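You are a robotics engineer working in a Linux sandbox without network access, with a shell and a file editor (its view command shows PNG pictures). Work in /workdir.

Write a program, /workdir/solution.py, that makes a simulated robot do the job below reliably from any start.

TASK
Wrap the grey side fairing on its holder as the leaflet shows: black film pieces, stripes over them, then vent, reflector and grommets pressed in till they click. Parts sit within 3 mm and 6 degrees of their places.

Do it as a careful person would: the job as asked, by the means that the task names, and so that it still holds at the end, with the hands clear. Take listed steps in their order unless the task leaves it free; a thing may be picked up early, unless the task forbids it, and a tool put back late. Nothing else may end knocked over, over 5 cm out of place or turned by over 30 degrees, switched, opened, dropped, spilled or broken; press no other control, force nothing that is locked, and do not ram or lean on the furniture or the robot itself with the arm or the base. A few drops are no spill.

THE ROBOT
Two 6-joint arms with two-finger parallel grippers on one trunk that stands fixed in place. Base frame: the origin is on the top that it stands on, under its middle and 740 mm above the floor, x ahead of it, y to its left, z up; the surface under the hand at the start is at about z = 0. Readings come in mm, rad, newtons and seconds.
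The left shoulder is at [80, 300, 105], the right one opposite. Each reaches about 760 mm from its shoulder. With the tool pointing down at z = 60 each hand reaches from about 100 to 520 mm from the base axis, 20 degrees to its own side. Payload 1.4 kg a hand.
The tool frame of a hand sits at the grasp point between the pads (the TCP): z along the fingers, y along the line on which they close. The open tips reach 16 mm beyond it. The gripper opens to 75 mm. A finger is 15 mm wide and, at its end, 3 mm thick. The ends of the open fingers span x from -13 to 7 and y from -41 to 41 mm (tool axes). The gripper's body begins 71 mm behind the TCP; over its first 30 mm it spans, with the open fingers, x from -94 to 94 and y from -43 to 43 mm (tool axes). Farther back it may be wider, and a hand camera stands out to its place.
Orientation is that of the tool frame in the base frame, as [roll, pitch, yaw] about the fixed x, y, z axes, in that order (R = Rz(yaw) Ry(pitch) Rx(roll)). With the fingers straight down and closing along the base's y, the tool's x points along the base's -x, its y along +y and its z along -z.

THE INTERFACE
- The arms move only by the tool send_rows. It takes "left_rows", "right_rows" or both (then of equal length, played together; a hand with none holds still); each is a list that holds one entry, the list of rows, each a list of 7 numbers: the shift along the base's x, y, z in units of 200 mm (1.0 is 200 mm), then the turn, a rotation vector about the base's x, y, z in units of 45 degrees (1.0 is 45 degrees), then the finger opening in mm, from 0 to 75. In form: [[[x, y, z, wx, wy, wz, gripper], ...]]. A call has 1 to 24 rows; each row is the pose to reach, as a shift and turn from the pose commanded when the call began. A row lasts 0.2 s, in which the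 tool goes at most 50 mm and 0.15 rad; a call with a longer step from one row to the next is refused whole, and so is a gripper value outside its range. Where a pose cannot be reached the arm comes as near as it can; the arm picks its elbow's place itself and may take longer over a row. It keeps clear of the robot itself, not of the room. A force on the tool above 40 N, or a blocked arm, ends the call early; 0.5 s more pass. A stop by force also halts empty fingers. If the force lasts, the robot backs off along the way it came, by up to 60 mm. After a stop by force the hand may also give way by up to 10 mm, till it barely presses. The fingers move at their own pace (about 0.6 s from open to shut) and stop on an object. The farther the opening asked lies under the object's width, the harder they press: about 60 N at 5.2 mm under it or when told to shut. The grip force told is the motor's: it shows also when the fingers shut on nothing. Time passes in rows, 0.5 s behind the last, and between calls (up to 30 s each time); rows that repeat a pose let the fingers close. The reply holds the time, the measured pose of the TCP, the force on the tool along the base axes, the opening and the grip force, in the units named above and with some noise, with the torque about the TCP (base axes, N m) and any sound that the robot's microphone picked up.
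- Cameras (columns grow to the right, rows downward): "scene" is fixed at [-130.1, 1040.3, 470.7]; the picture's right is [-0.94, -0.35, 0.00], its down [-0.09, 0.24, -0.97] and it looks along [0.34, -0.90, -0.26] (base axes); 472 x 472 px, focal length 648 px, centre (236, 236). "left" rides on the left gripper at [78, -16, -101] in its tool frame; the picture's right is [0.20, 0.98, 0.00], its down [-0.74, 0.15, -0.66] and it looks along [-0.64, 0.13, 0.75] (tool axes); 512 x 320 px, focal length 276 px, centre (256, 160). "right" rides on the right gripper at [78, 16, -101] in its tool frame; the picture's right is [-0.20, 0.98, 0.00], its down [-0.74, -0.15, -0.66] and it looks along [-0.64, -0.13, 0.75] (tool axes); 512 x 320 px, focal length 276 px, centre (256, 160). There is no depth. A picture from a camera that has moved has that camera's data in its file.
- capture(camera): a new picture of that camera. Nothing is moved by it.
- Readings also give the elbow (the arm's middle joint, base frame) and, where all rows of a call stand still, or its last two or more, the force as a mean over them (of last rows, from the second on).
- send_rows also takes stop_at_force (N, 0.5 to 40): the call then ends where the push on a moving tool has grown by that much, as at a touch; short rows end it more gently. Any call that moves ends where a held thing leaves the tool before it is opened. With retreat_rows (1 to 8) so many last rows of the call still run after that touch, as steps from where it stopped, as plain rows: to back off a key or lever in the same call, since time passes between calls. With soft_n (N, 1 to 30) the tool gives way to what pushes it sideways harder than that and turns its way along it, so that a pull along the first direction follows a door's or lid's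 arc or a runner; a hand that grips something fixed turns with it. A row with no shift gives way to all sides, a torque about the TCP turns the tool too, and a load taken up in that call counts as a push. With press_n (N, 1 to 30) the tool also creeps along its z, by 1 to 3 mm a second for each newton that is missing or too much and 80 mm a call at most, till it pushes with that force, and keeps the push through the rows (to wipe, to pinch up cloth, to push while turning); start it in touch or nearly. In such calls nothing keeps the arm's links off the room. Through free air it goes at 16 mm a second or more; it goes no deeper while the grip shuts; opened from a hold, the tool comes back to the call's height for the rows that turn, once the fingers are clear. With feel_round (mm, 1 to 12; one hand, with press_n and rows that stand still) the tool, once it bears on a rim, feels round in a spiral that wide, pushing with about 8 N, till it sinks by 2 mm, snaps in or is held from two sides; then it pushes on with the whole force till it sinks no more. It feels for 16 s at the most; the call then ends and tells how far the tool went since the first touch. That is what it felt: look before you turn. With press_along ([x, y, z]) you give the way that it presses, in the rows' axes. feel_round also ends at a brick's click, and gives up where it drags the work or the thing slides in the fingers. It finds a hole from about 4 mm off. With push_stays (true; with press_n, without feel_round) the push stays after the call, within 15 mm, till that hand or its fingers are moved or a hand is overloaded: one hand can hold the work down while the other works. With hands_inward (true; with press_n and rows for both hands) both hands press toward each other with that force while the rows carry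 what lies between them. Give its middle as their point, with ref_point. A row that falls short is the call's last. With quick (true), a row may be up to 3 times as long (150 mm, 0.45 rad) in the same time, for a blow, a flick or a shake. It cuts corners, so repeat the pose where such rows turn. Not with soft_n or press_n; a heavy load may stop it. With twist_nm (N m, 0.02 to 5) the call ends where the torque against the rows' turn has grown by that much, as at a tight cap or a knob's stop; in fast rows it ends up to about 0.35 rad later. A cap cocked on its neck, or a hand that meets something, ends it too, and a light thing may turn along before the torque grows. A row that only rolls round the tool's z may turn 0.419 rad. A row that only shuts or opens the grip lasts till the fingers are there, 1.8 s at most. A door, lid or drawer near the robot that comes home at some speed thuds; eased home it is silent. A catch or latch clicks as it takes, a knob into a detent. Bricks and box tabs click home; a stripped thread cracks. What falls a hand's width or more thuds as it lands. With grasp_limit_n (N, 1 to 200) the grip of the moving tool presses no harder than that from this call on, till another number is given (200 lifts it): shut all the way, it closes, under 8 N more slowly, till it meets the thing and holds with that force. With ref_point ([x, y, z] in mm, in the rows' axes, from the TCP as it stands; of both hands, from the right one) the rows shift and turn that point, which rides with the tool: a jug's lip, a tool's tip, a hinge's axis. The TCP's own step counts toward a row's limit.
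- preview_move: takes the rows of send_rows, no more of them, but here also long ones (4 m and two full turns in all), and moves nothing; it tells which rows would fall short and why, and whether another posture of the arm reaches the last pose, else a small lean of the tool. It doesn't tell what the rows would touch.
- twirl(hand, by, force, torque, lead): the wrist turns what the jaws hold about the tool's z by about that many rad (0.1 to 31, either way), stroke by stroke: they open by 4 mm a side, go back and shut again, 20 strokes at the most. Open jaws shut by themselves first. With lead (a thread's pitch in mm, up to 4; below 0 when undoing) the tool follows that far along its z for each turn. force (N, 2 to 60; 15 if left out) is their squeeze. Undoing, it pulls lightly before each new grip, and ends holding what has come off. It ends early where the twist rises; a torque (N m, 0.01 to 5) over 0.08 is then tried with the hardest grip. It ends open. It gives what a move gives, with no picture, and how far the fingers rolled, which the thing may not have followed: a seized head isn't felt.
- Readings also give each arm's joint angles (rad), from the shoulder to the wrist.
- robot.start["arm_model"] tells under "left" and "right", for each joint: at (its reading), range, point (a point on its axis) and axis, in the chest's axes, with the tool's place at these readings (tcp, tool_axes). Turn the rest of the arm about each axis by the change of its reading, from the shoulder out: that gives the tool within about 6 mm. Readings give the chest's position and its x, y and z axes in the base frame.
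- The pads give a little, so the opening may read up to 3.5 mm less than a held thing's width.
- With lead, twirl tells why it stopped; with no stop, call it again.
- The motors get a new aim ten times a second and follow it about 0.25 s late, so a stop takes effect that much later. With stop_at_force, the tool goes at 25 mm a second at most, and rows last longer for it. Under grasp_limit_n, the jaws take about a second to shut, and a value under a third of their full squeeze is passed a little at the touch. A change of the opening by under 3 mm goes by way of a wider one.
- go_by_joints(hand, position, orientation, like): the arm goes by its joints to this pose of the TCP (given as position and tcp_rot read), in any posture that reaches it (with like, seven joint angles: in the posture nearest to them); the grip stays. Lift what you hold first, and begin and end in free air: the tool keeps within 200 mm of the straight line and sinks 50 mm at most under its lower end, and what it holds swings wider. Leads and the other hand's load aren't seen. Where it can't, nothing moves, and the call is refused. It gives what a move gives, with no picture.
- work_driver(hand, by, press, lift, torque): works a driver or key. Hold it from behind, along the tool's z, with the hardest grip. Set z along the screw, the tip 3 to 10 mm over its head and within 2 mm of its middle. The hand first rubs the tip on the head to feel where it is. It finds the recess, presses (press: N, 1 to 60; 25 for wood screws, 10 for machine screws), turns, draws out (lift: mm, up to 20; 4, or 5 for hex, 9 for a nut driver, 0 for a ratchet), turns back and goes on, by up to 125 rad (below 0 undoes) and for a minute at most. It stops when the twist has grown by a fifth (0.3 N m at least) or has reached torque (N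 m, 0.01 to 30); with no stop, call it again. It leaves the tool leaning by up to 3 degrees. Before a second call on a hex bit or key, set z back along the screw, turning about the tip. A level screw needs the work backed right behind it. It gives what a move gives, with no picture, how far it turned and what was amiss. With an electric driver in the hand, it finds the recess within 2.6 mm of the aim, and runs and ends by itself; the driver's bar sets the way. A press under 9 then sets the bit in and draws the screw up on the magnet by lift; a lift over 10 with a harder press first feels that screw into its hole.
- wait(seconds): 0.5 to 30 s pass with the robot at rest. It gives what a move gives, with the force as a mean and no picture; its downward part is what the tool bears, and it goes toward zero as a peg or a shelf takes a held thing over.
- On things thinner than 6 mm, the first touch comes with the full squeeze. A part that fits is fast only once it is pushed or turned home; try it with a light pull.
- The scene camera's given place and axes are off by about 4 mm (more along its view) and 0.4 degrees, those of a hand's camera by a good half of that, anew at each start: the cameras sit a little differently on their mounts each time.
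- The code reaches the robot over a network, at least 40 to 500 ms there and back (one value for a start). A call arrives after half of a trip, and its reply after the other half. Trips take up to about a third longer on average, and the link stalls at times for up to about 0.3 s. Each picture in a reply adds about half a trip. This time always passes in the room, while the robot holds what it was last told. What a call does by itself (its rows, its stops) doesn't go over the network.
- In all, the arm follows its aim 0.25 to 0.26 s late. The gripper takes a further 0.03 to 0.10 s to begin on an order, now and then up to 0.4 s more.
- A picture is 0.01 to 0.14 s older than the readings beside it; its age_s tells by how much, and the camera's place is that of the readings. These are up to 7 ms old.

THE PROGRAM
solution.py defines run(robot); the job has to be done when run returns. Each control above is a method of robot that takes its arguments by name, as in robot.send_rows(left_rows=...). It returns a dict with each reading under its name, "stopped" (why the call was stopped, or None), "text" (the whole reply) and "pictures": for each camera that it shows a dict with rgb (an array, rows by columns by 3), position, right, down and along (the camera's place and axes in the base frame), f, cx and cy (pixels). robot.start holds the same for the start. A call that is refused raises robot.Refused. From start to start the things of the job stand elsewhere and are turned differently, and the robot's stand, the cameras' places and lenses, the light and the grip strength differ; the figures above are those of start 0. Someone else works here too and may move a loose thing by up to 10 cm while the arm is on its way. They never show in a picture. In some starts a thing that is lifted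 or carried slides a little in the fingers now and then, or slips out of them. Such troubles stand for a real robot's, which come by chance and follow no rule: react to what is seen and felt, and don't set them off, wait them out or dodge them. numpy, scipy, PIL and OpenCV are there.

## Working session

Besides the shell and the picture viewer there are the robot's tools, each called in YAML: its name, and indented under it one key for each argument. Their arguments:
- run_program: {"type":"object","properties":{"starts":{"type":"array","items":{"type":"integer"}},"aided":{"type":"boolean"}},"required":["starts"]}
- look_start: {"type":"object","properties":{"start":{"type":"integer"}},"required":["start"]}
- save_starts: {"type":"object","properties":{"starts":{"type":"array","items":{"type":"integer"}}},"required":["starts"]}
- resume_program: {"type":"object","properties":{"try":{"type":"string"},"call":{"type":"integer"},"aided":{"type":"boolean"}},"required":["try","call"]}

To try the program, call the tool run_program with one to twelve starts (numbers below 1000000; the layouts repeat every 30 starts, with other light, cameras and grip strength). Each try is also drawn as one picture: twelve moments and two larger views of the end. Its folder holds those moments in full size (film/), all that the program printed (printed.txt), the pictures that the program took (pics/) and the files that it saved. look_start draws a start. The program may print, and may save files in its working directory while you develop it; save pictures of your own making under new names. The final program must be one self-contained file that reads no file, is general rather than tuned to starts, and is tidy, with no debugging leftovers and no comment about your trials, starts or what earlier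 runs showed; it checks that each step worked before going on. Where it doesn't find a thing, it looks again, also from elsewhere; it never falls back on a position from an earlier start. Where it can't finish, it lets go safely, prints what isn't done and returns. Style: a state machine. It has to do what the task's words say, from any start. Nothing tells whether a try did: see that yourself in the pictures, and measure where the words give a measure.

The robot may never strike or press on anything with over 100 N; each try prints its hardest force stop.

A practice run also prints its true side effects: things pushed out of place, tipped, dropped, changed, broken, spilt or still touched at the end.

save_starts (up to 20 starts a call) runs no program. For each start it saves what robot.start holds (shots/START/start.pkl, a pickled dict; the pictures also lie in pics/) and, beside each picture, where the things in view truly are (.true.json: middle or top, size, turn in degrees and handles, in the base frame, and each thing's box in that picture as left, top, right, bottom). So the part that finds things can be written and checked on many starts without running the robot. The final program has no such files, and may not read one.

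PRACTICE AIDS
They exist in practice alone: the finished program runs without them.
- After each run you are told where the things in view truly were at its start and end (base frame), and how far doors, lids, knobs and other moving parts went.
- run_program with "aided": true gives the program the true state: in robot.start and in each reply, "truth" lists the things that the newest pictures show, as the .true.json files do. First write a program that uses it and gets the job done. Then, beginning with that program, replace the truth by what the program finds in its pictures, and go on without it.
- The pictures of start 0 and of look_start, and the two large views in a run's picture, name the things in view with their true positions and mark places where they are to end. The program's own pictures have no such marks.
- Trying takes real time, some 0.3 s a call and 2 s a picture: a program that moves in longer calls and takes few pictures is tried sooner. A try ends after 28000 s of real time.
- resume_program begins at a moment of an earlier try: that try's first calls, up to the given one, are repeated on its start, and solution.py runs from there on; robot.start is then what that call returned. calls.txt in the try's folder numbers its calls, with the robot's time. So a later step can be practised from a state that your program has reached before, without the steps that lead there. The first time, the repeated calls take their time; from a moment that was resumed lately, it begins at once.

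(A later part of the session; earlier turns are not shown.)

```bash
cd /workdir && cat src/e_robot.py
```

```text
# --------------------------------------------------------------------------------- the robot

SHUT, AJAR, WIDE = 0, 8, 75
# Solids that only stand for things that may be there.
VAGUE = ('unknown', 'clutter')
DEAD_BAND = deg(0.2)
STIFFNESS = vec(80, 80, 80, 10, 10, 10)
# How far an arm's errors may go: joint zeros, joint sag per N m, and shift and tilt of base and camera.
ERROR_SPREAD = np.r_[deg([1.5, 2, 3, 3, 3, 4]), deg([0.001, 0.3, 0.4, 1, 1.5, 1]),
                     6, 6, 4, deg([0.6, 0.8, 0.001]), 0.01, 0.01, 0.01, deg([0.25] * 3)]


class Trouble(Exception):
    """A step did not work."""


def camera_pose(picture):
    return frame(vec(*picture['position']), vec(*picture['right']), vec(*picture['along']))


def first_that(costs, works, limit=600):
    """Index of the cheapest candidate for which works(indices) is true, or None."""
    order = np.argsort(costs)[:limit]
    order = order[np.isfinite(costs[order])]
    for begin in range(0, len(order), 24):
        batch = order[begin:begin + 24]
        good = works(batch)
        if good.any():
            return batch[good.argmax()]
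    return None


def shortest_way(stops, free):
    """Some of the stops, from the first to the second, such that free(a, b) holds for each leg; or None."""
    costs = norm(stops[:, None] - stops) ** 2
    checked = functools.lru_cache(None)(lambda a, b: free(stops[a], stops[b]))
    for _ in range(150):
        following = dijkstra(costs, indices=1, return_predecessors=True)[1]
        if following[0] < 0:
            break
        chain = [0]
        while chain[-1] != 1:
            chain.append(following[chain[-1]])
        blocked = [(a, b) for a, b in zip(chain, chain[1:]) if not checked(a, b)]
        for a, b in blocked:
            costs[a, b] = costs[b, a] = np.inf
        if not blocked:
            way = [0]
            while way[-1] != 1:
                way.append(next(b for b in chain[::-1] if checked(way[-1], b)))
            return stops[way]
    return None


def gap(centres, radii, others, other_radii):
    """The least distance between two sets of balls, with some allowance."""
    squares = ((centres ** 2).sum(-1)[..., None] + (others ** 2).sum(-1)[..., None, :]
               - 2 * centres @ np.swapaxes(others, -1, -2))
    return (np.sqrt(np.maximum(squares, 0)) - radii[:, None] - other_radii).min((-1, -2)) - 5


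class Arm:
    """One arm. Joint angles q are always the motors' readings; tool poses are the true ones."""

    def __init__(self, robot, hand, bench):
        self.robot, self.hand, self.bench = robot, hand, bench
        self.errors = np.zeros(len(ERROR_SPREAD))
        self.other = None
        self.load, self.claim, self.heard = np.zeros((0, 4)), [], ''
        self.take_in(robot.start)
        self.aim, self.grip = self.tcp, self.opening
        picture = robot.start['pictures'][hand]
        self.told_mount = self.mount = TIP_TO_TCP @ inv(self.tcp) @ camera_pose(picture)
        self.focal, self.wood = picture['f'], WOOD * np.median(picture['rgb'])
        self.random = np.random.default_rng(0)

    def take_in(self, reply):
        self.reply = reply
        self.tcp = shift(reply[self.hand + '_position'])
        self.tcp[:3, :3] = Rotation.from_euler('xyz', reply[self.hand + '_tcp_rot']).as_matrix()
        self.q = joints_for(self.hand, self.tcp @ inv(TIP_TO_TCP))
        self.opening = reply[self.hand + '_opening']
        self.force = vec(*reply[self.hand + '_ft_force'])

    # Where the arm truly is.

    def _bend(self, q, errors):
        return errors[..., :6] + errors[..., 6:12] * gravity_torques(self.hand, q)

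    def _base(self, errors):
        foot = shift(shoulder(self.hand) * (1, 1, 0))
        return foot @ nudge(errors[..., 12:18]) @ inv(foot)

    def links(self, q, errors=None):
        errors = self.errors if errors is None else errors
        base = self._base(errors)
        return [base @ link for link in link_poses(self.hand, q + self._bend(q, errors))]

    def camera(self, q, errors=None):
        errors = self.errors if errors is None else errors
        return self.links(q, errors)[-1] @ nudge(errors[..., 18:]) @ self.mount

    @property
    def tool(self):
        return self.links(self.q)[-1]

    def solve(self, tool):
        q = bent = joints_for(self.hand, inv(self._base(self.errors)) @ tool)
        for _ in range(3):
            q = bent - self._bend(q, self.errors)
        return q

    # What is in the way.

    def balls(self, q, opening, shape=gripper_balls):
        """Centres and radii of balls that cover the arm, the gripper and what it holds."""
        links = self.links(q)
        hand = np.vstack([shape(self.hand, opening), self.load])
        centres = [apply(links[int(link)], centre)[..., None, :]
                   for link, centre in zip(ARM_BALLS[:, 0], ARM_BALLS[:, 1:4])]
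        return np.concatenate(centres + [apply(links[-1], hand[:, :3])], -2), np.r_[ARM_BALLS[:, 4], hand[:, 3]]

    def room(self, q, opening=None, touching=(), alone=False):
        """How far the arm stays from everything but the named things, for each row of q."""
        opening = self.grip if opening is None else opening
        centres, radii = self.balls(q, opening)
        room = (self.bench.distance(centres, touching) - radii).min(-1)
        centres, radii = self.balls(q, opening, gripper_bulk)
        hand = centres[:, WRIST_BALL:], radii[WRIST_BALL:]
        room = np.minimum(room, gap(*hand, centres[:, :3], radii[:3]))
        room = np.minimum(room, gap(*hand, shoulder(self.hand) - np.outer((25, 60), Z), vec(69, 69)))
        if not alone:
            others, sizes = self.other.balls(np.vstack([self.other.q, *self.other.claim]), self.other.opening,
                                             gripper_bulk)
            room = np.minimum(room, gap(centres, radii, others.reshape(-1, 3), np.tile(sizes, len(others))))
        return np.where(joint_room(q) > 0.012, room, -np.inf)

    def choose(self, tools, costs, margin, opening=None, touching=()):
        """The cheapest of these tool poses that is in reach and free, or None."""
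        q = self.solve(tools)
        slack = joint_room(q)
        costs = np.where(slack > 0.04, costs + np.maximum(0.2 - slack, 0) * 5, np.inf)
        best = first_that(costs, lambda i: self.room(q[i], opening, touching) > margin)
        return None if best is None else tools[best]

    def strain(self, tools, opening, touching=()):
        """What speaks against each tool pose when the other arm is away; inf if it is not possible."""
        q = self.solve(tools)
        slack, room = joint_room(q), np.full(len(q), -np.inf)
        fine = slack > 0.03
        if fine.any():
            room[fine] = self.room(q[fine], opening, touching, alone=True)
        return np.where(room > 1, 12 * np.maximum(0.15 - slack, 0) + np.maximum(4 - room, 0) / 3, np.inf)

    def route(self, goal, opening):
        """Joint angles along a free way to the goal."""
        def leg(a, b):
            return a + spaced(a, b, 0.06)[:, None] * (b - a)

        def free(a, b):
            q = leg(a, b)
            from_ends = np.minimum(norm(q - self.q), norm(q - goal))
            return (self.room(q, opening) > np.minimum(least + 40 * from_ends, 12)).all()

        ends = self.room(np.array([self.q, goal]), opening)
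        least = min(ends[np.isfinite(ends)], default=0) - 1
        if free(self.q, goal):
            return leg(self.q, goal)
        stops = self.q + self.random.uniform(-0.3, 1.3, (900, 1)).clip(0, 1) * (goal - self.q)
        stops += self.random.normal(0, 1, stops.shape) * self.random.uniform(0.04, 0.55, (len(stops), 1))
        way = shortest_way(np.vstack([self.q, goal, stops[self.room(stops, opening) > 14]]), free)
        if way is None:
            raise Trouble(f'the {self.hand} arm finds no free way')
        return np.vstack([leg(a, b) for a, b in zip(way, way[1:])])

    # Moving.

    def send(self, tcps, grip, gradually=False, **options):
        """Plays TCP poses as the motors count them; tells whether all of them were played."""
        rows = []
        for a, b in zip([self.aim, *tcps], tcps):
            length = max(norm(place(b) - place(a)) / 48, norm(rotvec(b @ inv(a))) / 0.145)
            rows.extend(between(a, b, spaced([0], [length], 1)))
        grips = np.linspace(self.grip if gradually else grip, grip, len(rows) + 1)[1:].clip(SHUT, WIDE)
        for begin in range(0, len(rows), 24):
            part = np.array(rows[begin:begin + 24])
            steps = np.c_[(place(part) - place(self.aim)) / 200, rotvec(part @ inv(self.aim)) / deg(45),
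                          grips[begin:begin + 24]]
            reply = self.robot.send_rows(**{self.hand + '_rows': [steps.tolist()]}, **options)
            self.take_in(reply)
            self.other.take_in(reply)
            self.aim, self.grip = part[-1], steps[-1, 6]
            self.heard += str(reply.get('heard', ''))
            if reply['stopped'] or 'out of reach' in reply['text']:
                self.aim = self.tcp
                return False
        return True

    def play(self, path, grip=None, in_air=True, **options):
        """Goes through these joint angles, a row for each, leading each joint by its dead band."""
        if joint_room(path).min() < 0:
            raise Trouble(f'a pose is out of reach of the {self.hand} arm')
        lead, previous = self._lead()
        rows = []
        for q in path:
            lead, previous = np.clip(lead + 3 * (q - previous), -DEAD_BAND, DEAD_BAND), q
            rows.append(q + lead)
        tcps = link_poses(self.hand, np.array(rows))[-1] @ TIP_TO_TCP
        done = self.send(tcps, self.grip if grip is None else grip, **options)
        if done and in_air:
            reached = link_poses(self.hand, self.q + lead)[-1] @ TIP_TO_TCP
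            self.aim = between(self.aim, reached, 0.5 if norm(place(reached) - place(self.aim)) < 6 else 1.0)
        return done

    def _lead(self):
        """How far the command leads the joints now, and where it means them to be."""
        command = joints_for(self.hand, self.aim @ inv(TIP_TO_TCP))
        lead = np.clip(command - self.q, -DEAD_BAND, DEAD_BAND)
        return lead, command - lead

    def follow(self, path, pace=40, rest=0, **options):
        """Goes through these joint angles at pace mm a row, and rests for some rows."""
        path = np.vstack([self._lead()[1], path])
        tcps = link_poses(self.hand, path)[-1] @ TIP_TO_TCP
        steps = np.maximum(norm(np.diff(place(tcps), axis=0)) / pace,
                           norm(rotvec(tcps[1:] @ inv(tcps[:-1]))) / min(0.12, pace / 200))
        clock = np.r_[0, np.cumsum(steps + 1e-6)]
        ticks = np.r_[spaced([0], clock[-1:], 1), np.ones(rest)] * clock[-1]
        return self.play(np.stack([np.interp(ticks, clock, angles) for angles in path.T], 1), **options)

    def glide(self, *tools, **options):
        """Goes in straight lines through the tool poses."""
        return self.follow(self.solve(line_through([self.tool, *tools])), **options)

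    def travel(self, tool, grip=None, **options):
        """Goes to the tool pose by a free way."""
        widest = max(self.opening, self.grip if grip is None else grip)
        if not self.follow(self.route(self.solve(tool), widest), grip=grip, **options):
            raise Trouble(f'the {self.hand} arm was stopped on its way')

    def settle(self, tool, within, tries=4):
        """Corrects the tool's place until it is that near to the pose."""
        for _ in range(tries):
            if norm(place(self.tool) - place(tool)) < within:
                break
            self.glide(tool, pace=5, rest=2)

    def set_grip(self, grip, **options):
        """Opens or shuts the fingers; a stop halts them, so they are then told again."""
        for _ in range(3):
            if self.send([self.aim] * 2, grip, **options):
                break

    @contextlib.contextmanager
    def carrying(self, points, radius=0):
        """Counts balls round these points of the tool's frame as a part of the arm."""
        self.load = np.c_[points, np.full(len(points), radius)]
        try:
            yield
        finally:
            self.load = np.zeros((0, 4))

    # Looking.

    def view_of(self, picture):
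        rgb = picture['rgb'].astype(np.float32)
        wood = wood_colour(rgb)
        self.wood = self.wood if wood is None else wood
        q = joints_for(self.hand, camera_pose(picture) @ inv(self.told_mount))
        view = View(rgb, self.wood, self.focal, self.camera(q))
        view.q, view.tool, view.opening = q, self.links(q)[-1], self.opening
        view.cover([apply(view.tool, p) for p in finger_pieces(self.opening) + [corners(*GRIPPER_BODY)]], 5)
        other = self.other
        view.cover([apply(other.tool, p) for p in finger_pieces(other.opening)], 5)
        centres, radii = other.balls(other.q, other.opening)
        ball = unit(corners(-np.ones(3), np.ones(3)))
        ball = 1.1 * np.vstack([ball, np.eye(3), -np.eye(3)])
        view.cover([c + r * ball for c, r in zip(centres, radii) if r > 10], 2)
        return view

    def snap(self):
        return self.view_of(self.robot.capture(camera=self.hand)['pictures'][self.hand])

    def hides(self, points, eyes):
        """Which points this arm hides from each of the eyes."""
        centres, radii = self.balls(self.q, self.opening)
        sight = (eyes[:, None] - points)[:, :, None]
        off = centres - points[:, None]
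        along = np.clip((off * sight).sum(-1) / (sight ** 2).sum(-1), 0, 1)
        return (norm(off - along[..., None] * sight) < radii + 4).any(-1)

    def viewpoint(self, points, distance, toward, grip, wrist=(0, 0), stiffness=0.3):
        """A free tool pose from which the camera, looking about toward, sees the points best."""
        target = points.mean(0)
        away, around = (a[7:] for a in grid(deg([0, 10, 20, 32, 45]), deg(np.arange(0, 360, 45))))
        axes = frame(np.zeros(3), vec(0.3, 0.9, 0.1), toward) @ turn(Z, around) @ turn(X, away)
        eyes = target - distance * axes[:, :3, 2]
        hidden = self.bench.hides(points, eyes[:, None], VAGUE) | self.other.hides(points, eyes)
        which, roll, scale, row = grid(np.flatnonzero(hidden.mean(1) < 0.5), deg(np.arange(0, 360, 15)),
                                       (1, 0.87, 0.75, 1.2), (65, 110))
        ray = frame(np.zeros(3), X, np.c_[0 * row, row - HEIGHT / 2, 0 * row + self.focal])
        eyes = target + scale[:, None] * (eyes[which] - target)
        cameras = shift(eyes) @ axes[which] @ turn(Z, roll) @ inv(ray)
        blank = View(np.zeros((1, 1, 3)), WOOD, self.focal, self.mount)
        blank.cover(finger_pieces(grip) + [corners(*GRIPPER_BODY)], 10)
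        tools = cameras @ inv(self.mount)
        missed = (hidden[which] | ~blank.shows(apply(inv(tools), points), 20)).mean(1)
        q = joints_for(self.hand, tools)
        costs = (8 * missed + away[which] / deg(20) + 6 * abs(scale - 1)
                 + stiffness * (2 * abs(q[:, 4] - wrist[0]) + abs(q[:, 5] - wrist[1])))
        return self.choose(tools, np.where(missed < 0.5, costs, np.inf), 12, grip)

    def look_at(self, points, distance, toward, grip=WIDE, **options):
        """Goes to such a viewpoint and takes a picture; None if there is none."""
        tool = self.viewpoint(points, distance, toward, grip, **options)
        if tool is None:
            return None
        self.travel(tool, grip, rest=2)
        return self.snap()

    # Pressing.

    def fingertips_on(self, points, normal):
        """Free tool poses that set the shut fingertips on these points of a surface, or None."""
        lean, around, roll = grid(deg([0, 15, 30, 45]), deg(np.arange(0, 360, 30)), deg(np.arange(0, 360, 20)))
        attitude = frame(np.zeros(3), X, -normal) @ turn(Z, around) @ turn(Y, -lean) @ turn(Z, roll)
        outer = points[np.unique(np.r_[points[:, :2].argmin(0), points[:, :2].argmax(0)])]
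        q = self.solve(shift(np.vstack([outer + 3 * normal, outer + 22 * normal]))[:, None] @ attitude)
        slack = joint_room(q).min(0)
        costs = lean / deg(15) + 5 * np.maximum(0.3 - slack, 0) + 0.15 * norm(q[0] - self.q)

        def works(chosen):
            room = self.room(q[:, chosen].reshape(-1, 6), SHUT, ('fairing', 'clutter'))
            return room.reshape(len(q), -1).min(0) > 5

        best = first_that(np.where(slack > 0.11, costs, np.inf), works)
        return None if best is None else shift(points) @ attitude[best]

    def push(self, force, rows=3):
        """Pushes with this force on what the tool touches; with no force, just stops pushing."""
        return self.play(np.tile(self.q + self.give(self.q, force), (rows, 1)), in_air=False)

    def give(self, q, force):
        """How far the command must lie beyond the joint angles for the fingertips to exert the force."""
        links = self.links(q)
        levers = [np.cross(link[..., :3, :3] @ axis, place(links[-1]) - place(link))
                  for link, axis in zip(links, JOINT_AXES)]
        return np.stack(levers, -1).swapaxes(-1, -2) @ force / 1000 / STIFFNESS

    def pecks(self, tools, normal, force):
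        """For each tool pose on a surface, the joint angles of rows that press there and lift off again."""
        above, touching = (self.solve(shift(height * normal) @ tools) for height in (7, 1.5))
        pressing = [touching + self.give(touching, -share * force * normal) for share in (0.3, 1, 1)]
        return np.stack([above, touching, *pressing, touching, above], 1)

    def lag(self):
        """How far the fingertips are held back from where the command would bring them."""
        return place(self.links(self._lead()[1])[-1]) - place(self.tool)


class Bench:
    """What stands on the bench, as far as it is known."""

    def __init__(self):
        self.solids = {'bench': Solid([(0, 0, 1, 0)]), 'pole': Solid.box((-200, -60, 0), (55, 60, 900)),
                       'unknown': Solid([(0, 0, 1, 125)]), 'clutter': Solid([(0, 0, 1, 24)]),
                       'back': Solid([(-0.92, 0, 0.39, -480)])}

    def distance(self, points, but=()):
        return np.min([solid.distance(points) for name, solid in self.solids.items() if name not in but], 0)

    def hides(self, points, eye, but=()):
        return np.any([solid.hides(points, eye) for name, solid in self.solids.items() if name not in but], 0)

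    def blank_out(self, view, level):
        """Covers in the view what stands above the level, and the arms' feet."""
        pixels = np.dstack(np.meshgrid(np.arange(2, WIDTH, 4), np.arange(2, HEIGHT, 4)))
        hidden = self.hides(view.on_level(pixels, level), view.eye, VAGUE)
        view.covered |= cv2.dilate(np.kron(hidden, np.ones((4, 4))).astype(np.uint8), np.ones((5, 5)))
        view.cover([shoulder(hand) + corners((-45, -105, -105), (45, 105, -100)) for hand in SIDE], 3)
        return view

    def set_fairing(self, pose):
        """Enters the fairing and the fixtures round its holder."""
        for name, solid in (('fairing', FAIRING), ('holder', Solid.box((-148, -94, 0), (148, 94, 20))),
                            ('board', Solid.box((-156, 129, 0), (134, 185, 16))),
                            ('back', Solid([(0, -0.87, 0.5, -213)])),
                            ('rack', Solid.box((458, -75, 0), (600, 210, 20))),
                            ('panels', Solid.box((472, -5, 0), (600, 155, 125))),
                            ('rolls', Solid.box((250, 300, 0), (700, 500, 450)))):
            self.solids[name] = solid.at(pose)

    def set_block(self, hand, pose):
        self.solids[hand + ' block'] = Solid.box((-84, -105, 0), (84, 105, 71)).at(pose)


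class Calibration:
    """Finds the errors of both arms, and where the fairing is, from all fits to the fairing."""

    def __init__(self, arms):
        self.arms, self.sightings, self.fairing = arms, {arm: [] for arm in arms}, None

    def add(self, arm, view, fit):
        noise = np.diag(np.r_[[0.6] * 3, [deg(0.2)] * 3] ** 2)
        trust = np.linalg.cholesky(np.linalg.inv(np.linalg.inv(fit.info + 1e-4 * np.eye(6)) + noise)).T
        self.sightings[arm].append((view.q, inv(fit.pose) @ view.camera, trust))
        if self.fairing is None:
            self.fairing = frame(place(fit.pose) * (1, 1, 0), fit.pose[:3, 0], Z)
        for _ in range(3):
            self.improve()

    def improve(self):
        size = len(ERROR_SPREAD)
        spread = np.r_[ERROR_SPREAD, ERROR_SPREAD, 100, 100, 0.5]
        state = np.r_[self.arms[0].errors, self.arms[1].errors, 0, 0, 0] / spread
        normal, pull = np.eye(len(state)), -state
        for k, arm in enumerate(self.arms):
            if not self.sightings[arm]:
                continue
            q, seen, trust = map(np.array, zip(*self.sightings[arm]))
            own = np.r_[k * size + np.arange(size), -3, -2, -1]
            trials = (state[own] + 1e-4 * np.eye(size + 4, size + 3, -1))[:, None] * spread[own]
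            fairing = self.fairing @ self._slide(trials[..., size:])
            misses = step_of(seen @ inv(arm.camera(q, trials[..., :size])) @ fairing)
            misses = np.einsum('nij,tnj->tni', trust, misses)
            misses = (misses / np.sqrt(1 + norm(misses[0]) / 8)[:, None]).reshape(len(trials), -1)
            slopes = (misses[1:] - misses[0]) / 1e-4
            normal[np.ix_(own, own)] += slopes @ slopes.T
            pull[own] -= slopes @ misses[0]
        state = (state + np.linalg.solve(normal, pull)) * spread
        self.arms[0].errors, self.arms[1].errors = state[:size], state[size:-3]
        self.fairing = self.fairing @ self._slide(state[-3:])

    @staticmethod
    def _slide(step):
        return shift(step * (1, 1, 0)) @ turn(Z, step[..., 2])
```

```bash
cd /workdir && cat src/g_cell.py src/f_find.py
```

```text
# ------------------------------------------------------------------------- the bench as a whole

class Cell:
    """The robot at its bench, and what it knows of the things there."""

    def __init__(self, robot):
        self.bench = Bench()
        self.arms = {hand: Arm(robot, hand, self.bench) for hand in SIDE}
        left, right = self.arms.values()
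        left.other, right.other = right, left
        self.calibration = Calibration([left, right])
        self.blocks = {}
        self.done = {}
        self.search = Search(self)

    @property
    def fairing(self):
        return self.calibration.fairing

    def park(self, arm):
        side = SIDE[arm.hand]
        ahead, x, y, z = grid([0.55, 0.75], [330, 290, 370], [380, 440, 320], [210, 250, 290])
        tools = frame(np.c_[x, side * y, z], -X, np.c_[ahead, 0 * x + 0.15 * side, 0 * x - 0.82])
        tool = arm.choose(tools, np.arange(len(tools), dtype=float), 15)
        if tool is None:
            raise Trouble(f'the {arm.hand} arm finds no place to wait')
        if norm(place(tool) - place(arm.tool)) > 10:
            arm.travel(tool)

    def sight_fairing(self, arm, view, search=False):
        """Fits the fairing in the view and calibrates with it; gives the fit or None."""
        fit = None if self.fairing is None else fit_fairing(view, self.fairing, self.done)
        if fit is None and search:
            fit = spot_fairing(view, (100, -420), (520, 320))
        if fit is not None:
            self.calibration.add(arm, view, fit)
            self.bench.set_fairing(self.fairing)
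        return fit

    def find_fairing(self, arm):
        for y in (-50, -190, 90, -50):
            guess = shift([300, y, 0]) @ turn(Z, deg(-90)) if self.fairing is None else self.fairing
            view = arm.look_at(apply(guess, RIM + 2 * Z), 390, vec(0.45, -0.3 * SIDE[arm.hand] + y / 1000, -0.85),
                               AJAR)
            if view is not None and self.sight_fairing(arm, view, search=True):
                return
        raise Trouble('the fairing is not to be seen')

    def calibrate(self, arm):
        """Finds the camera's true mount from the fingers, and the arm's errors from views of the fairing."""
        side = SIDE[arm.hand]
        views = [arm.view_of(arm.robot.start['pictures'][arm.hand])]
        views[0].opening = arm.robot.start[arm.hand + '_opening']
        self.find_fairing(arm)
        for toward, wrist in (((0.5, -0.3, -0.8), (0, 0)), ((0.1, -0.5, -0.85), (-0.4, 0.8)),
                              ((0.6, -0.1, -0.8), (0.6, -0.2)), ((0.7, -0.55, -0.5), (0, -1.2)),
                              ((0.2, -0.8, -0.55), (-0.6, 1.5)), ((0.5, -0.6, -0.6), (-0.7, -0.4)),
                              ((0.3, -0.2, -0.9), (0.3, 0.6)), ((0.6, -0.4, -0.7), (0.3, -0.7))):
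            view = arm.look_at(apply(self.fairing, RIM + 2 * Z), 280, vec(*toward) * (1, side, 1), AJAR,
                               wrist=side * vec(*wrist), stiffness=1.5)
            if view is not None and self.sight_fairing(arm, view, search=True):
                views.append(view)
        if len(views) < 5:
            raise Trouble(f'the {arm.hand} camera sees the fairing too badly')
        for view in views:
            view.camera = arm.told_mount
            view.covered[:] = 0
        fit = Fit(views, finger_edges, np.eye(4), (2, 2, 2, 1e-4, 1e-4, 1e-4), (9, 6, 4, 2, 2))
        arm.mount = inv(fit.pose) @ arm.told_mount
        for _ in range(3):
            self.calibration.improve()
        self.bench.set_fairing(self.fairing)

    def films_on(self, hand):
        return [film for film in FILMS if film.hand == hand and film.name not in self.done]

    def set_block(self, hand, pose):
        self.blocks[hand] = pose
        self.bench.set_block(hand, pose)

    def find_block(self, arm):
        side = SIDE[arm.hand]
        around = self.blocks.get(arm.hand, shift(place(self.fairing) + (115, 320 * side, 0)))
        for aside, toward in (((0, 0, 0), (0.5, 0, -0.85)), ((-70, -60 * side, 0), (0.3, -0.2 * side, -0.9)),
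                              ((0, 90 * side, 0), (0.6, 0.1 * side, -0.8))):
            view = arm.look_at(apply(around, LINER + 3 * Z) + aside, 300, vec(*toward))
            fit = view and spot_block(view, self.films_on(arm.hand), place(around) - 220, place(around) + 220)
            if fit:
                middle = apply(fit.pose, 70 * Z)
                self.set_block(arm.hand, frame(middle * (1, 1, 0), fit.pose[:3, 0], Z))
                return
        raise Trouble(f'the {arm.hand} liner block is not to be seen')

    def survey(self):
        for arm in self.arms.values():
            up = shift(75 * Z) @ arm.tool
            outward = unit(np.cross(Z, place(up) - shoulder(arm.hand)))
            arm.glide(frame(place(up), up[:3, 0], apply(turn(outward, deg(-20)), -Z)))
        self.park(self.arms['right'])
        for arm in self.arms.values():
            self.calibrate(arm)
            self.park(arm)
        for arm in self.arms.values():
            self.find_block(arm)
            self.park(arm)
        del self.bench.solids['unknown']


# ---------------------------------------------------------------------------- finding things

FREE = vec(30, 30, 30, 0.15, 0.15, 0.15)
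NEARLY_KNOWN = vec(3, 3, 2, 0.015, 0.015, 0.015)


def step_up(value, level, width):
    return np.clip((value - level) / width + 0.5, 0, 1)


def whiteness(light, warm, red):
    return 2 * step_up(light, 0.75, 0.3) * step_up(-np.hypot(warm, red), -0.22, 0.12) - 1


def finger_edges(view, pose):
    pieces = finger_pieces(view.opening)
    edges = Edges.outline(pieces, [DARK_GREY] * len(pieces), view, pose)
    return edges[edges.points[:, 2] > -50]


def fairing_edges(view, pose, done):
    """The edges that the fairing shows when the things in done are on it."""
    eye = apply(inv(pose), view.eye)
    rim, foot = Edges.polygon(RIM, GREY, 4), Edges.polygon(FOOT, GREY, 4)
    several = [rim[rim.facing(eye) < 0], foot[foot.facing(eye) > 0.1]]
    wrapped = {film.facet for film in FILMS if film.name in done}
    for name, facet in FACETS.items():
        if name not in wrapped:
            several.append(Edges.line(facet[-1], facet[0], CREASE, 4))
            if not wrapped:
                several.append(Edges.line(facet[0], facet[1], CREASE, 4))
    for film in FILMS[:4]:
        if film.name in done:
            edges = Edges.polygon(film.outline, DARK, 4).at(done[film.name])
            several.append(edges[edges.points[:, 2] > 41])
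    openings = [Edges.circle(hole, 5.4, WOODEN) for k, hole in enumerate(LUG_HOLES) if f'grommet {k + 1}' not in done]
    if 'vent' not in done:
        openings += [Edges.polygon(SLOT, DARK, 3), Edges.circle(REFLECTOR_HOLE, 3.3, DARK)]
    edges = Edges.join(several + [e[e.facing(eye) > -0.1] for e in openings])
    return edges[~FAIRING.hides(edges.points, eye)]


def fit_fairing(view, guess, done, spread=FREE, reaches=(10, 7, 5, 3, 2, 2)):
    """The fairing's pose in the view, or None."""
    fit = Fit([view], lambda v, pose: fairing_edges(v, pose, done), guess, spread, reaches)
    return fit if fit.found >= 45 and fit.share > 0.62 else None


def spot_fairing(view, low, high):
    """Looks for the grey fairing on its wooden holder in this area."""
    pose, score = match_plan(view, 28, low, high, lambda light, warm, red: 1 - 2 * step_up(warm, 0.22, 0.15),
                             [(TRAY * 1.1, -0.6), (FOOT, 1)], deg(np.arange(-120, -59, 5)))
    return fit_fairing(view, pose, (), reaches=(16, 12, 10, 7, 5, 3, 2, 2)) if score > 0.3 else None


def fit_block(view, guess, films, spread=FREE, reaches=(10, 7, 5, 3, 2, 2)):
    """The pose of a liner block that bears these films, or None."""
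    border = Edges.polygon(LINER, BRIGHT, 4)
    several = []
    for film in films:
        low, high = film.span(-83 - film.on_liner[0, 3]) + film.on_liner[1, 3]
        border = border[(border.points[:, 0] > -80) | (abs(border.points[:, 1] - (low + high) / 2) > (high - low) / 2 + 3)]
        edges = Edges.polygon(film.outline, film.kind, 3).at(film.on_liner)
        several.append(edges[edges.points[:, 0] > -80])
    edges = Edges.join([border] + several)
    fit = Fit([view], lambda v, pose: edges, guess, spread, reaches)
    return fit if fit.found >= 50 and fit.share > 0.7 else None


def spot_block(view, films, low, high):
    """Looks for a liner block that bears these films in this area."""
    pattern = [(LINER * 1.22, -0.7), (LINER, 1)] + [(apply(f.on_liner, f.outline), -1) for f in films]
    pose, score = match_plan(view, 70, low, high, whiteness, pattern, deg(np.arange(-60, 61, 4)))
    return fit_block(view, pose, films, reaches=(14, 10, 7, 5, 3, 2, 2)) if score > 0.3 else None


def fit_film(view, film, target, expected):
    """The shape, near the expected one, of a film whose far end rests on the fairing; or None."""
    slopes = expected[4:]
    flat = Edges.polygon(film.outline, film.kind, 2)
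    flat = flat[flat.points[:, 0] > (film.held if slopes.any() else -np.inf)]
    height = np.r_[0, 0, 0, 0, np.diff(film.joints) * np.cos(slopes)]
    prior = (np.diag(np.r_[10, 15, 0.2, 0.04, 0.03, np.where(slopes[1:] > 0.02, 0.07, 0.02)] ** -2.0)
             + np.outer(height, height) / 2.5 ** 2)

    def placed(shape, points):
        return apply(target, film.bent(shape, points))

    def fitted(shape):
        for reach in (10, 7, 5, 3, 2, 2):
            edges = flat[view.shows(placed(shape, flat.points))]
            if len(edges) < 20:
                return 0, 0, shape
            points, along, outward = (placed(shape, edges.points + 0.3 * way) for way in (0, edges.along, edges.outward))
            seen = Edges(points, unit(along - points), unit(outward - points), edges.kinds)
            normal, misses, found = search_edges(view, seen, reach)
            moved = view.project(np.array([placed(shape + step, edges.points) for step in 1e-3 * np.eye(len(shape))]))
            rates = 1e3 * ((moved - view.project(points)) * normal).sum(-1).T
            step, _, count = best_step(rates, misses, found, reach, prior * 2.5, shape - expected)
            shape = shape + step
        return count, count / len(edges), shape

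    swings = np.arange(-21, 22, 7) / film.free
    count, share, shape = max((fitted(expected + np.r_[x, -film.held * swing, swing, 0, 0 * slopes])
                               for x in (0, -7, 7) for swing in swings), key=lambda fit: fit[0])
    return shape if count >= 20 and share > 0.55 else None


def part_colours(view):
    """For each pixel, how much it looks like black plastic, and how much like the reflector's lens."""
    light, warm, red = view.colours()
    return (step_up(-light, -0.5, 0.14) * step_up(-warm, -0.33, 0.14),
            step_up(warm, 0.88, 0.2) * step_up(-red / np.maximum(warm, 0.1), -0.615, 0.04))


def spot_parts(view):
    """Blobs that may be loose parts: for each its place, its kind and how unlike that kind it is."""
    spots = []
    black, orange = part_colours(view)
    blocked = cv2.dilate(view.covered, np.ones((3, 3)), borderValue=1)
    for mask, kinds in ((black, ((VENT, 70, 30), (GROMMET, 22, 19))), (orange, ((REFLECTOR, 23, 20),))):
        mask = cv2.morphologyEx(((mask > 0.5) & (view.covered == 0)).astype(np.uint8), cv2.MORPH_OPEN, np.ones((3, 3)))
        for outline in cv2.findContours(mask, cv2.RETR_EXTERNAL, cv2.CHAIN_APPROX_NONE)[0]:
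            centre, size, _ = cv2.minAreaRect(outline)
            point = view.on_level(vec(*centre) + 0.5, 11)
            size = (np.sort(size)[::-1] + 1) * view.depth(point) / view.focal
            doubt, kind = min(((abs(np.log(size / usual)).sum(), kind) for kind, *usual in kinds), key=lambda k: k[0])
            doubt += 0.25 * blocked[outline[:, 0, 1], outline[:, 0, 0]].any()
            if doubt < 1.1 and view.depth(point) < 520:
                spots.append((point, kind, doubt))
    return spots


def match_part(view, part, near, attitudes, reach):
    """For each attitude of the part: how well it matches within reach of a point, and on which ray."""
    scale = 1.2 * view.focal / view.depth(near)
    half, wander = int(part.radius / 1.2) + 4, int(reach / 1.2)
    cells = np.arange(-half - wander, half + wander + 1)
    centre = view.project(near)
    black, orange = part_colours(view)
    evidence = (2 * np.dstack([black, orange, np.maximum(black, orange * part.lens)]) - 1) * (view.covered == 0)[..., None]
    evidence[[0, -1]] = evidence[:, [0, -1]] = 0
    patch = sample(evidence.astype(np.float32), centre + scale * np.dstack(np.meshgrid(cells, cells)))
    scores, rays = [], []
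    for attitude in attitudes:
        pose, drawing = shift(near) @ attitude @ shift(-part.middle), np.zeros((6 * half + 3,) * 2 + (3,), np.float32)
        paints = [(piece, (1, 0, 0)) for piece in part.pieces]
        if part.lens:
            paints = (paints[:-1] + [(part.pieces[-1], (0, 1, 0))])[::1 if apply(inv(pose), view.eye)[2] > 0 else -1]
        for piece, paint in paints:
            fill(drawing, 3 * ((view.project(apply(pose, piece)) - centre) / scale + half + 0.5), paint)
        kernel = cv2.resize(drawing, None, fx=1 / 3, fy=1 / 3, interpolation=cv2.INTER_AREA)
        inside = kernel.sum(-1)
        kernel[..., 2] = inside - cv2.dilate(inside, np.ones((3, 3)), iterations=3)
        _, score, _, spot = cv2.minMaxLoc(cv2.matchTemplate(patch, kernel / abs(kernel).sum(), cv2.TM_CCORR))
        scores.append(score)
        rays.append(view.ray(centre + scale * (vec(*spot) - wander)))
    return np.array(scores), np.array(rays)


def fit_jointly(views, part, pose, tilt):
    """Fits the part in views whose cameras may each be a little off."""
    views = [copy.copy(view) for view in views]
    for _ in range(2):
        for view in views:
            alone = Fit([view], part.edges, pose, (4, 4, 4, 1e-4, 1e-4, 1e-4), (8, 5, 3))
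            view.camera = shift(place(pose) - place(alone.pose)) @ view.camera
        fit = Fit(views, part.edges, pose, (2, 2, 2, tilt, tilt, 0.1), (4, 3, 2))
        pose = fit.pose
    return fit


def recognise(views, part, near):
    """The pose of such a part near a point, from views in different directions, or None."""
    def match(attitudes, reach):
        scores, rays = map(np.array, zip(*(match_part(view, part, near, attitudes, reach) for view in views)))
        across = np.eye(3) - rays[..., None] * rays[..., None, :]
        pull = sum(a @ view.eye for a, view in zip(across, views)) + 0.01 * near
        return scores.mean(0), np.linalg.solve(across.sum(0) + 0.01 * np.eye(3), pull[..., None])[..., 0]

    scores, middles = match(part.attitudes[::3], 24)
    near = middles[scores.argmax()]
    scores, middles = match(part.attitudes, 8)
    upright = part.attitudes[:, 2, 2] > 0.99
    best = (0.55, None)
    for k in [*np.argsort(-scores * upright)[:1 + 2 * (not part.round)], *np.argsort(-scores * ~upright)[:5]]:
        if scores[k] > 0.45:
            pose = shift(middles[k]) @ part.attitudes[k] @ shift(-part.middle)
            fit = fit_jointly(views, part, pose, 0.02 if upright[k] else 0.15)
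            best = max(best, (fit.share + 0.06 * upright[k], fit.pose), key=lambda b: b[0])
    return best[1]


def fit_part(view, part, guess, spread, reaches=(12, 9, 6, 4, 3, 2)):
    """The part's pose in the view, or None."""
    fit = Fit([view], part.edges, guess, spread, reaches)
    return fit if fit.found >= 14 and fit.share > 0.55 else None
```

```bash
cd /workdir && cat src/i_part.py
```

```text
# ---------------------------------------------------------------------------- pressing parts in

# At the pick and at the hole, the hand first stops this far off and takes a picture.
STAND_OFF = 28


class Search:
    """Looks over the bench, patch by patch, and keeps the blobs that may be parts."""

    def __init__(self, cell):
        self.cell, self.blobs = cell, []
        x, y = grid(np.arange(130, 620, 20), np.arange(-700, 440, 20))
        self.spots = np.c_[x, y, np.full(len(x), 21)]
        self.unseen, self.bare = np.ones(len(x), bool), np.zeros(len(x), bool)

    def arms_for(self, point):
        return sorted(self.cell.arms.values(), key=lambda arm: norm(shoulder(arm.hand) - point))

    def look(self, points, distance, toward, level=21):
        """A picture of the points, with everything blanked out that stands above that level; or None."""
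        for arm in self.arms_for(points.mean(0)):
            self.cell.park(arm.other)
            view = arm.look_at(points, distance, toward)
            if view is not None:
                view.cover([apply(block @ film.on_liner, film.outline)
                            for hand, block in self.cell.blocks.items() for film in self.cell.films_on(hand)], 7)
                return self.cell.bench.blank_out(view, level)
        return None

    def forget(self, point, reach):
        """Takes the bench round the point as not seen."""
        self.unseen |= norm(self.spots - point) < reach
        self.blobs = [blob for blob in self.blobs if norm(blob[0] - point) > reach]

    def scan(self, around, slant):
        """Looks at the best patch that is still unseen."""
        bench = self.cell.bench
        possible = (bench.distance(self.spots, VAGUE) > 0) & (apply(inv(self.cell.fairing), self.spots)[:, 0] < 450)
        self.unseen &= possible
        spots = self.spots[self.unseen]
        if not len(spots):
            return
        near = norm(spots[:, None] - spots) < 110
        best = np.argmax(np.sqrt(near.sum(1)) / (norm(spots - around) + 120))
        view = self.look(spots[near[best]], 290, vec((spots[best, 0] - 250) / 800, slant, -1))
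        self.unseen &= norm(self.spots - spots[best]) > 35
        if view is None:
            return
        floor = self.spots - 15 * Z
        sight = floor - view.eye
        seen = (view.shows(floor, 12) & ~bench.hides(floor, view.eye, VAGUE)
                & (norm(sight) < 440) & (unit(sight)[:, 2] < -0.6))
        self.unseen &= ~seen
        _, warm, _ = view.colours(view.project(floor[seen]))
        self.bare[seen] = (warm > 0.3) & (warm < 0.62)
        for blob in spot_parts(view):
            if norm(self.spots[possible] - blob[0]).min() < 25:
                twins = [b for b in self.blobs if norm(b[0] - blob[0]) < 18 and b[1] is blob[1]]
                self.blobs = [b for b in self.blobs if norm(b[0] - blob[0]) >= 18 or b[1] is not blob[1]]
                self.blobs.append(min(twins + [blob], key=lambda b: b[2]))

    def examine(self, part, point):
        """The pose of such a part near the point, from close-ups in two directions; or None."""
        box = point + corners(-np.ones(3), np.ones(3)) * (part.radius, part.radius, 0) * 0.8 + 8 * Z
        outward = unit((point - shoulder(self.arms_for(point)[0].hand)) * (1, 1, 0))
        views = [self.look(box, 160, 0.75 * apply(turn(Z, aside), outward) - Z) for aside in deg([-50, 50])]
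        views = [view for view in views if view is not None]
        return recognise(views, part, point) if views else None

    def find(self, part, around):
        """The pose of a loose part of this kind. The search spreads out from a point."""
        for slant in (0, 0.35, -0.35):
            while True:
                fussy = self.unseen.any()
                likely = [k for k, (_, kind, doubt, *_) in enumerate(self.blobs)
                          if (kind is part and doubt < 0.55) or (not fussy and kind.round == part.round)]
                if likely:
                    point = self.blobs.pop(min(likely, key=lambda k: self.blobs[k][2]))[0]
                    pose = self.examine(part, point)
                    if pose is not None:
                        self.blobs = [b for b in self.blobs if norm(b[0] - place(pose)) > part.radius]
                        return pose
                    if fussy:
                        self.unseen |= norm(self.spots - point) < 110
                        around = point
                elif fussy:
                    self.scan(around, slant)
                else:
                    break
            self.unseen[:] = True
        raise Trouble(f'no loose {part.name} is to be seen')

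    def free_spots(self):
        """Places on the bench where a part can be put down."""
        floor = self.spots * (1, 1, 0)
        taken = ~self.bare | (self.cell.bench.distance(self.spots - 15 * Z, VAGUE + ('bench',)) < 10)
        return floor[(norm(floor[:, None] - floor[taken]) > 30).all(1)]


class PartWork:
    """The states that take one part from the bench to its hole. Each returns the next state."""

    def __init__(self, cell, part):
        self.cell, self.part, self.name = cell, part, part.name
        self.pose = self.arm = self.grasp = self.goal = self.hole = None
        self.last_seen = None

    def begin(self):
        self.pose = self.cell.search.find(self.part, place(self.cell.fairing) if self.last_seen is None else self.last_seen)
        self.pose[2, 3] -= min(apply(self.pose, self.part.points)[:, 2].min(), 0)
        self.last_seen = apply(self.pose, self.part.middle)
        return self.approach

    # Planning.

    def grasps(self, upright):
        """Tool poses in the part's frame, with how each is turned about the peg and leans from it."""
        part = self.part
        headings = range(0, 360, 15 if part.round else 180 if upright else 90)
        heading, lean = grid(deg(headings), deg(range(-50, 51, 10) if upright else range(-140, 141, 10)))
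        height = np.where(part.round | (abs(np.sin(heading)) < 0.5), part.grip_at, 1)
        return shift(height[:, None] * Z) @ turn(Z, heading) @ turn(Y, lean + np.pi) @ shift(2.8 * Z), heading, lean

    def opening(self, grasp):
        return min(np.ptp(self.part.points @ grasp[:3, 1]) + (15 if self.part.round else 9), WIDE)

    def cost_of(self, arm, tools, opening, way_off):
        """What speaks against these tool poses, and against the way to them; inf if they are not possible."""
        downward = np.arccos(np.clip(-tools[:, 2, 2], -1, 1))
        costs = np.where(downward < deg(66), (downward / deg(30)) ** 2 + np.maximum(tools[:, 2, 0], 0), np.inf)
        for poses in (tools, way_off):
            fine = np.isfinite(costs)
            costs[fine] += arm.strain(poses[fine], opening, ('clutter',))
        return costs

    def picks(self, arm, upright):
        """The best few grasps for each lean: their costs, poses, headings and leans."""
        grasps, heading, lean = self.grasps(upright)
        tools = self.pose @ grasps
        costs = 8 * tools[:, 2, 1] ** 2
        openings = np.round([self.opening(grasp) for grasp in grasps], -1)
        for opening in np.unique(openings):
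            same = openings == opening
            costs[same] += self.cost_of(arm, tools[same], self.opening(grasps[same][0]),
                                        tools[same] @ shift(-STAND_OFF * Z))
        best = [k for value in np.unique(lean)
                for k in np.argsort(np.where(lean == value, costs, np.inf))[:1 if self.part.round else 4]
                if np.isfinite(costs[k]) and lean[k] == value]
        return [(costs[k], grasps[k], heading[k], lean[k]) for k in best]

    def ways_in(self, arm, pick):
        """The best way to bring the part, held so, to each of its free holes."""
        cost, grasp, heading, lean = pick
        spins = turn(Z, deg(np.arange(0, 360 if self.part.round else 1, 15)))
        for hole, at in self.part.places.items():
            if hole not in self.cell.done:
                goals = self.cell.fairing @ shift(at) @ spins
                tools = goals @ shift(2 * Z) @ grasp
                inward = unit((place(self.cell.fairing) - place(tools)) * (1, 1, 0))
                costs = (self.cost_of(arm, tools, self.opening(grasp) - 6, shift((STAND_OFF + 5) * Z) @ tools)
                         + 0.4 * (tools[:, :3, 0] * inward).sum(1))
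                yield cost + costs.min(), arm, grasp, goals[costs.argmin()], hole

    def ways_down(self, arm, pick, spots):
        """The best way to put the part, held so, down on one of the spots as upright as can be."""
        cost, grasp, heading, lean = pick
        tilt = lean - np.clip(lean, -deg(50), deg(50))
        attitudes = turn(Z, deg(np.arange(0, 360, 30))) @ turn(Y, -tilt) @ turn(Z, -heading)
        height = 1 - apply(attitudes[0], self.part.points)[:, 2].min()
        goals = (shift(spots + height * Z)[:, None] @ attitudes).reshape(-1, 4, 4)
        costs = self.cost_of(arm, goals @ grasp, self.opening(grasp), shift(STAND_OFF * Z) @ goals @ grasp)
        costs += norm(place(goals) - place(self.pose)) / 300
        return cost + costs.min() + 20 * abs(tilt), arm, grasp, goals[costs.argmin()], None

    def plan(self):
        """Chooses arm, grasp and hole. A part that lies, or that must change hands, is put down first."""
        upright = self.pose[2, 2] > np.cos(deg(12))
        picks = [(arm, pick) for arm in self.cell.arms.values() for pick in self.picks(arm, upright)]
        ways = [way for arm, pick in picks if upright for way in self.ways_in(arm, pick)]
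        if not any(np.isfinite(way[0]) for way in ways):
            spots = self.cell.search.free_spots()
            wanted = vec(220, 0, 0) if upright else place(self.pose)
            spots = spots[np.argsort(norm(spots - wanted))[:24:2]]
            ways = [self.ways_down(arm, pick, spots) for arm, pick in picks if len(spots)]
        ways = [way for way in ways if np.isfinite(way[0])]
        if not ways:
            raise Trouble(f'neither arm can take the {self.name} where it lies')
        _, self.arm, self.grasp, self.goal, self.hole = min(ways, key=lambda way: way[0])

    # Taking the part.

    def approach(self):
        """Brings the open fingers over the part, and makes sure where it is."""
        self.plan()
        arm = self.arm
        self.cell.park(arm.other)
        tool = self.pose @ self.grasp @ shift(-STAND_OFF * Z)
        arm.travel(shift(18 * Z) @ tool, self.opening(self.grasp))
        for _ in range(3):
            arm.glide(tool, pace=12, rest=3)
            fit = fit_part(arm.snap(), self.part, self.pose, (4, 4, 4, 0.02, 0.02, 0.01 if self.part.round else 0.06))
            if fit is None:
                self.cell.search.forget(self.last_seen, 120)
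                raise Trouble(f'the {self.name} is no longer where it was')
            self.pose = fit.pose
            tool = self.pose @ self.grasp @ shift(-STAND_OFF * Z)
            if norm(place(tool) - place(arm.tool)) < 5:
                break
        return self.take

    def in_hand(self, view):
        """Sees how the part sits in the fingers; tells whether it was found."""
        guess = view.tool @ inv(self.grasp)
        fit = fit_part(view, self.part, guess, (2, 2, 1.5, 0.04, 0.04, 0.01 if self.part.round else 0.05), (8, 5, 3, 2))
        if fit:
            self.grasp = inv(fit.pose) @ view.tool
        return bool(fit)

    def holds(self):
        return self.arm.opening > 8

    def take(self):
        arm, tool = self.arm, self.pose @ self.grasp
        arm.glide(tool @ shift(-16 * Z), tool, pace=6, rest=2)
        arm.settle(tool, 1.2)
        self.grasp = inv(self.pose) @ arm.tool
        arm.set_grip(SHUT, grasp_limit_n=30)
        self.grasp[:3, 3] -= self.grasp[:3, 1] * (self.grasp[:3, 1] @ (place(self.grasp) - self.part.grip_at * Z))
        arm.glide(shift(14 * Z) @ tool, shift(14 * Z) @ tool @ shift(-20 * Z), pace=8, rest=3)
        if not self.holds():
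            raise Trouble(f'the {self.name} was not taken')
        self.in_hand(arm.snap())
        return self.set_down if self.hole is None else self.bring

    def carry(self, goal):
        """Brings the part to a pose over the goal."""
        arm = self.arm
        with arm.carrying(apply(inv(self.grasp), corners(self.part.low, self.part.high))):
            arm.travel(shift((STAND_OFF + 5) * Z) @ goal @ self.grasp, pace=25, rest=3)
        if not self.holds():
            raise Trouble(f'the {self.name} has slipped out of the fingers')

    def let_go(self, opening):
        arm = self.arm
        arm.push(0 * Z)
        arm.set_grip(opening, grasp_limit_n=200)
        arm.glide(arm.tool @ shift(-14 * Z), shift(14 * Z) @ arm.tool @ shift(-14 * Z), pace=8)

    def set_down(self):
        self.carry(self.goal)
        self.last_seen = apply(self.goal, self.part.middle)
        self.arm.glide(shift(-3 * Z) @ self.goal @ self.grasp, pace=5, rest=2, in_air=False)
        self.let_go(self.opening(self.grasp))
        self.cell.search.blobs.insert(0, (self.last_seen, self.part, -1))
        return self.begin

    # Putting it in.

    def bring(self):
        """Brings the part over its hole, and sees where both are."""
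        arm, cell, part = self.arm, self.cell, self.part
        self.carry(self.goal)
        self.last_seen = place(self.goal)
        view = arm.snap()
        self.in_hand(view)
        view.cover([apply(view.tool @ inv(self.grasp), part.points)], 3)
        fit = Fit([view], lambda v, pose: fairing_edges(v, pose, cell.done), cell.fairing,
                  (2, 2, 1.5, 0.003, 0.003, 0.006), (7, 5, 3, 2))
        if fit.found >= 20 and fit.share > 0.5:
            self.goal = fit.pose @ inv(cell.fairing) @ self.goal
        return self.insert

    def probe(self, offset):
        """Lowers the peg that far beside the supposed hole; tells where the part stops, from its seat."""
        arm, seated = self.arm, self.goal @ shift(offset) @ self.grasp
        over = shift((self.part.depth + 3) * Z) @ seated
        arm.glide(over, pace=6, rest=2)
        arm.settle(over, 0.8, 2)
        arm.glide(shift(-Z) @ seated, pace=3, rest=2, in_air=False)
        return place(inv(self.goal) @ arm.tool @ inv(self.grasp))

    def withdraw(self):
        self.arm.push(0 * Z, 1)
        self.arm.glide(shift(4 * Z) @ self.arm.tool, pace=4)

    def insert(self):
        """Feels for the hole with the peg, each time where it is now most likely to be."""
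        x, y = grid(*[np.arange(-5, 5.1, 0.5)] * 2)
        offsets = np.c_[x, y, 0 * x]
        likely = np.exp(-0.5 * (norm(offsets) / 1.6) ** 2)
        self.arm.heard = ''
        for _ in range(20):
            stop = self.probe(offsets[likely.argmax()])
            if stop[2] < self.part.depth / 2:
                break
            likely *= 1 - 0.85 * np.exp(-0.5 * (norm(offsets - stop * (1, 1, 0)) / 1.0) ** 2)
            self.withdraw()
        else:
            raise Trouble(f'the {self.name} does not find its hole')
        self.goal = self.goal @ shift(stop * (1, 1, 0))
        self.click(IN_GRIP)
        self.let_go(self.opening(self.grasp) - 6)
        return self.check if self.clicked() else self.press

    def clicked(self):
        return self.arm.heard.rfind('snap') > self.arm.heard.rfind('pop')

    def click(self, forces):
        for force in forces:
            if not self.clicked():
                self.arm.push(-force * Z)

    def press(self):
        """Presses on the part with the shut fingertips until it clicks."""
        arm = self.arm
        tools = arm.fingertips_on(apply(self.goal, self.part.high * Z)[None], Z)
        if tools is None:
            raise Trouble(f'the {self.name} cannot be pressed')
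        arm.travel(shift(22 * Z) @ tools[0], SHUT)
        arm.glide(shift(6 * Z) @ tools[0], pace=6, rest=2)
        arm.settle(shift(6 * Z) @ tools[0], 1, 2)
        arm.glide(shift(-2 * Z) @ tools[0], pace=3, rest=1, in_air=False)
        self.click(ON_TOP)
        arm.push(0 * Z)
        arm.glide(shift(25 * Z) @ tools[0], pace=10, rest=2)
        return self.check

    def check(self):
        part, cell = self.part, self.cell
        cell.bench.solids[self.hole] = Solid.box(part.low, part.high).at(self.goal)
        box = apply(self.goal, corners(part.low * (1, 1, 0), part.high))
        outward = unit((place(self.goal) - place(cell.fairing)) * (1, 1, 0))
        view = self.arm.look_at(box[1::2] + 3 * Z, 170, 0.3 * X - 0.4 * outward - Z)
        cell.done[self.hole] = inv(cell.fairing) @ self.goal
        return None


IN_GRIP = (4, 6, 8, 10, 12)
ON_TOP = (4, 6, 8, 10, 12, 15, 18, 22)
```

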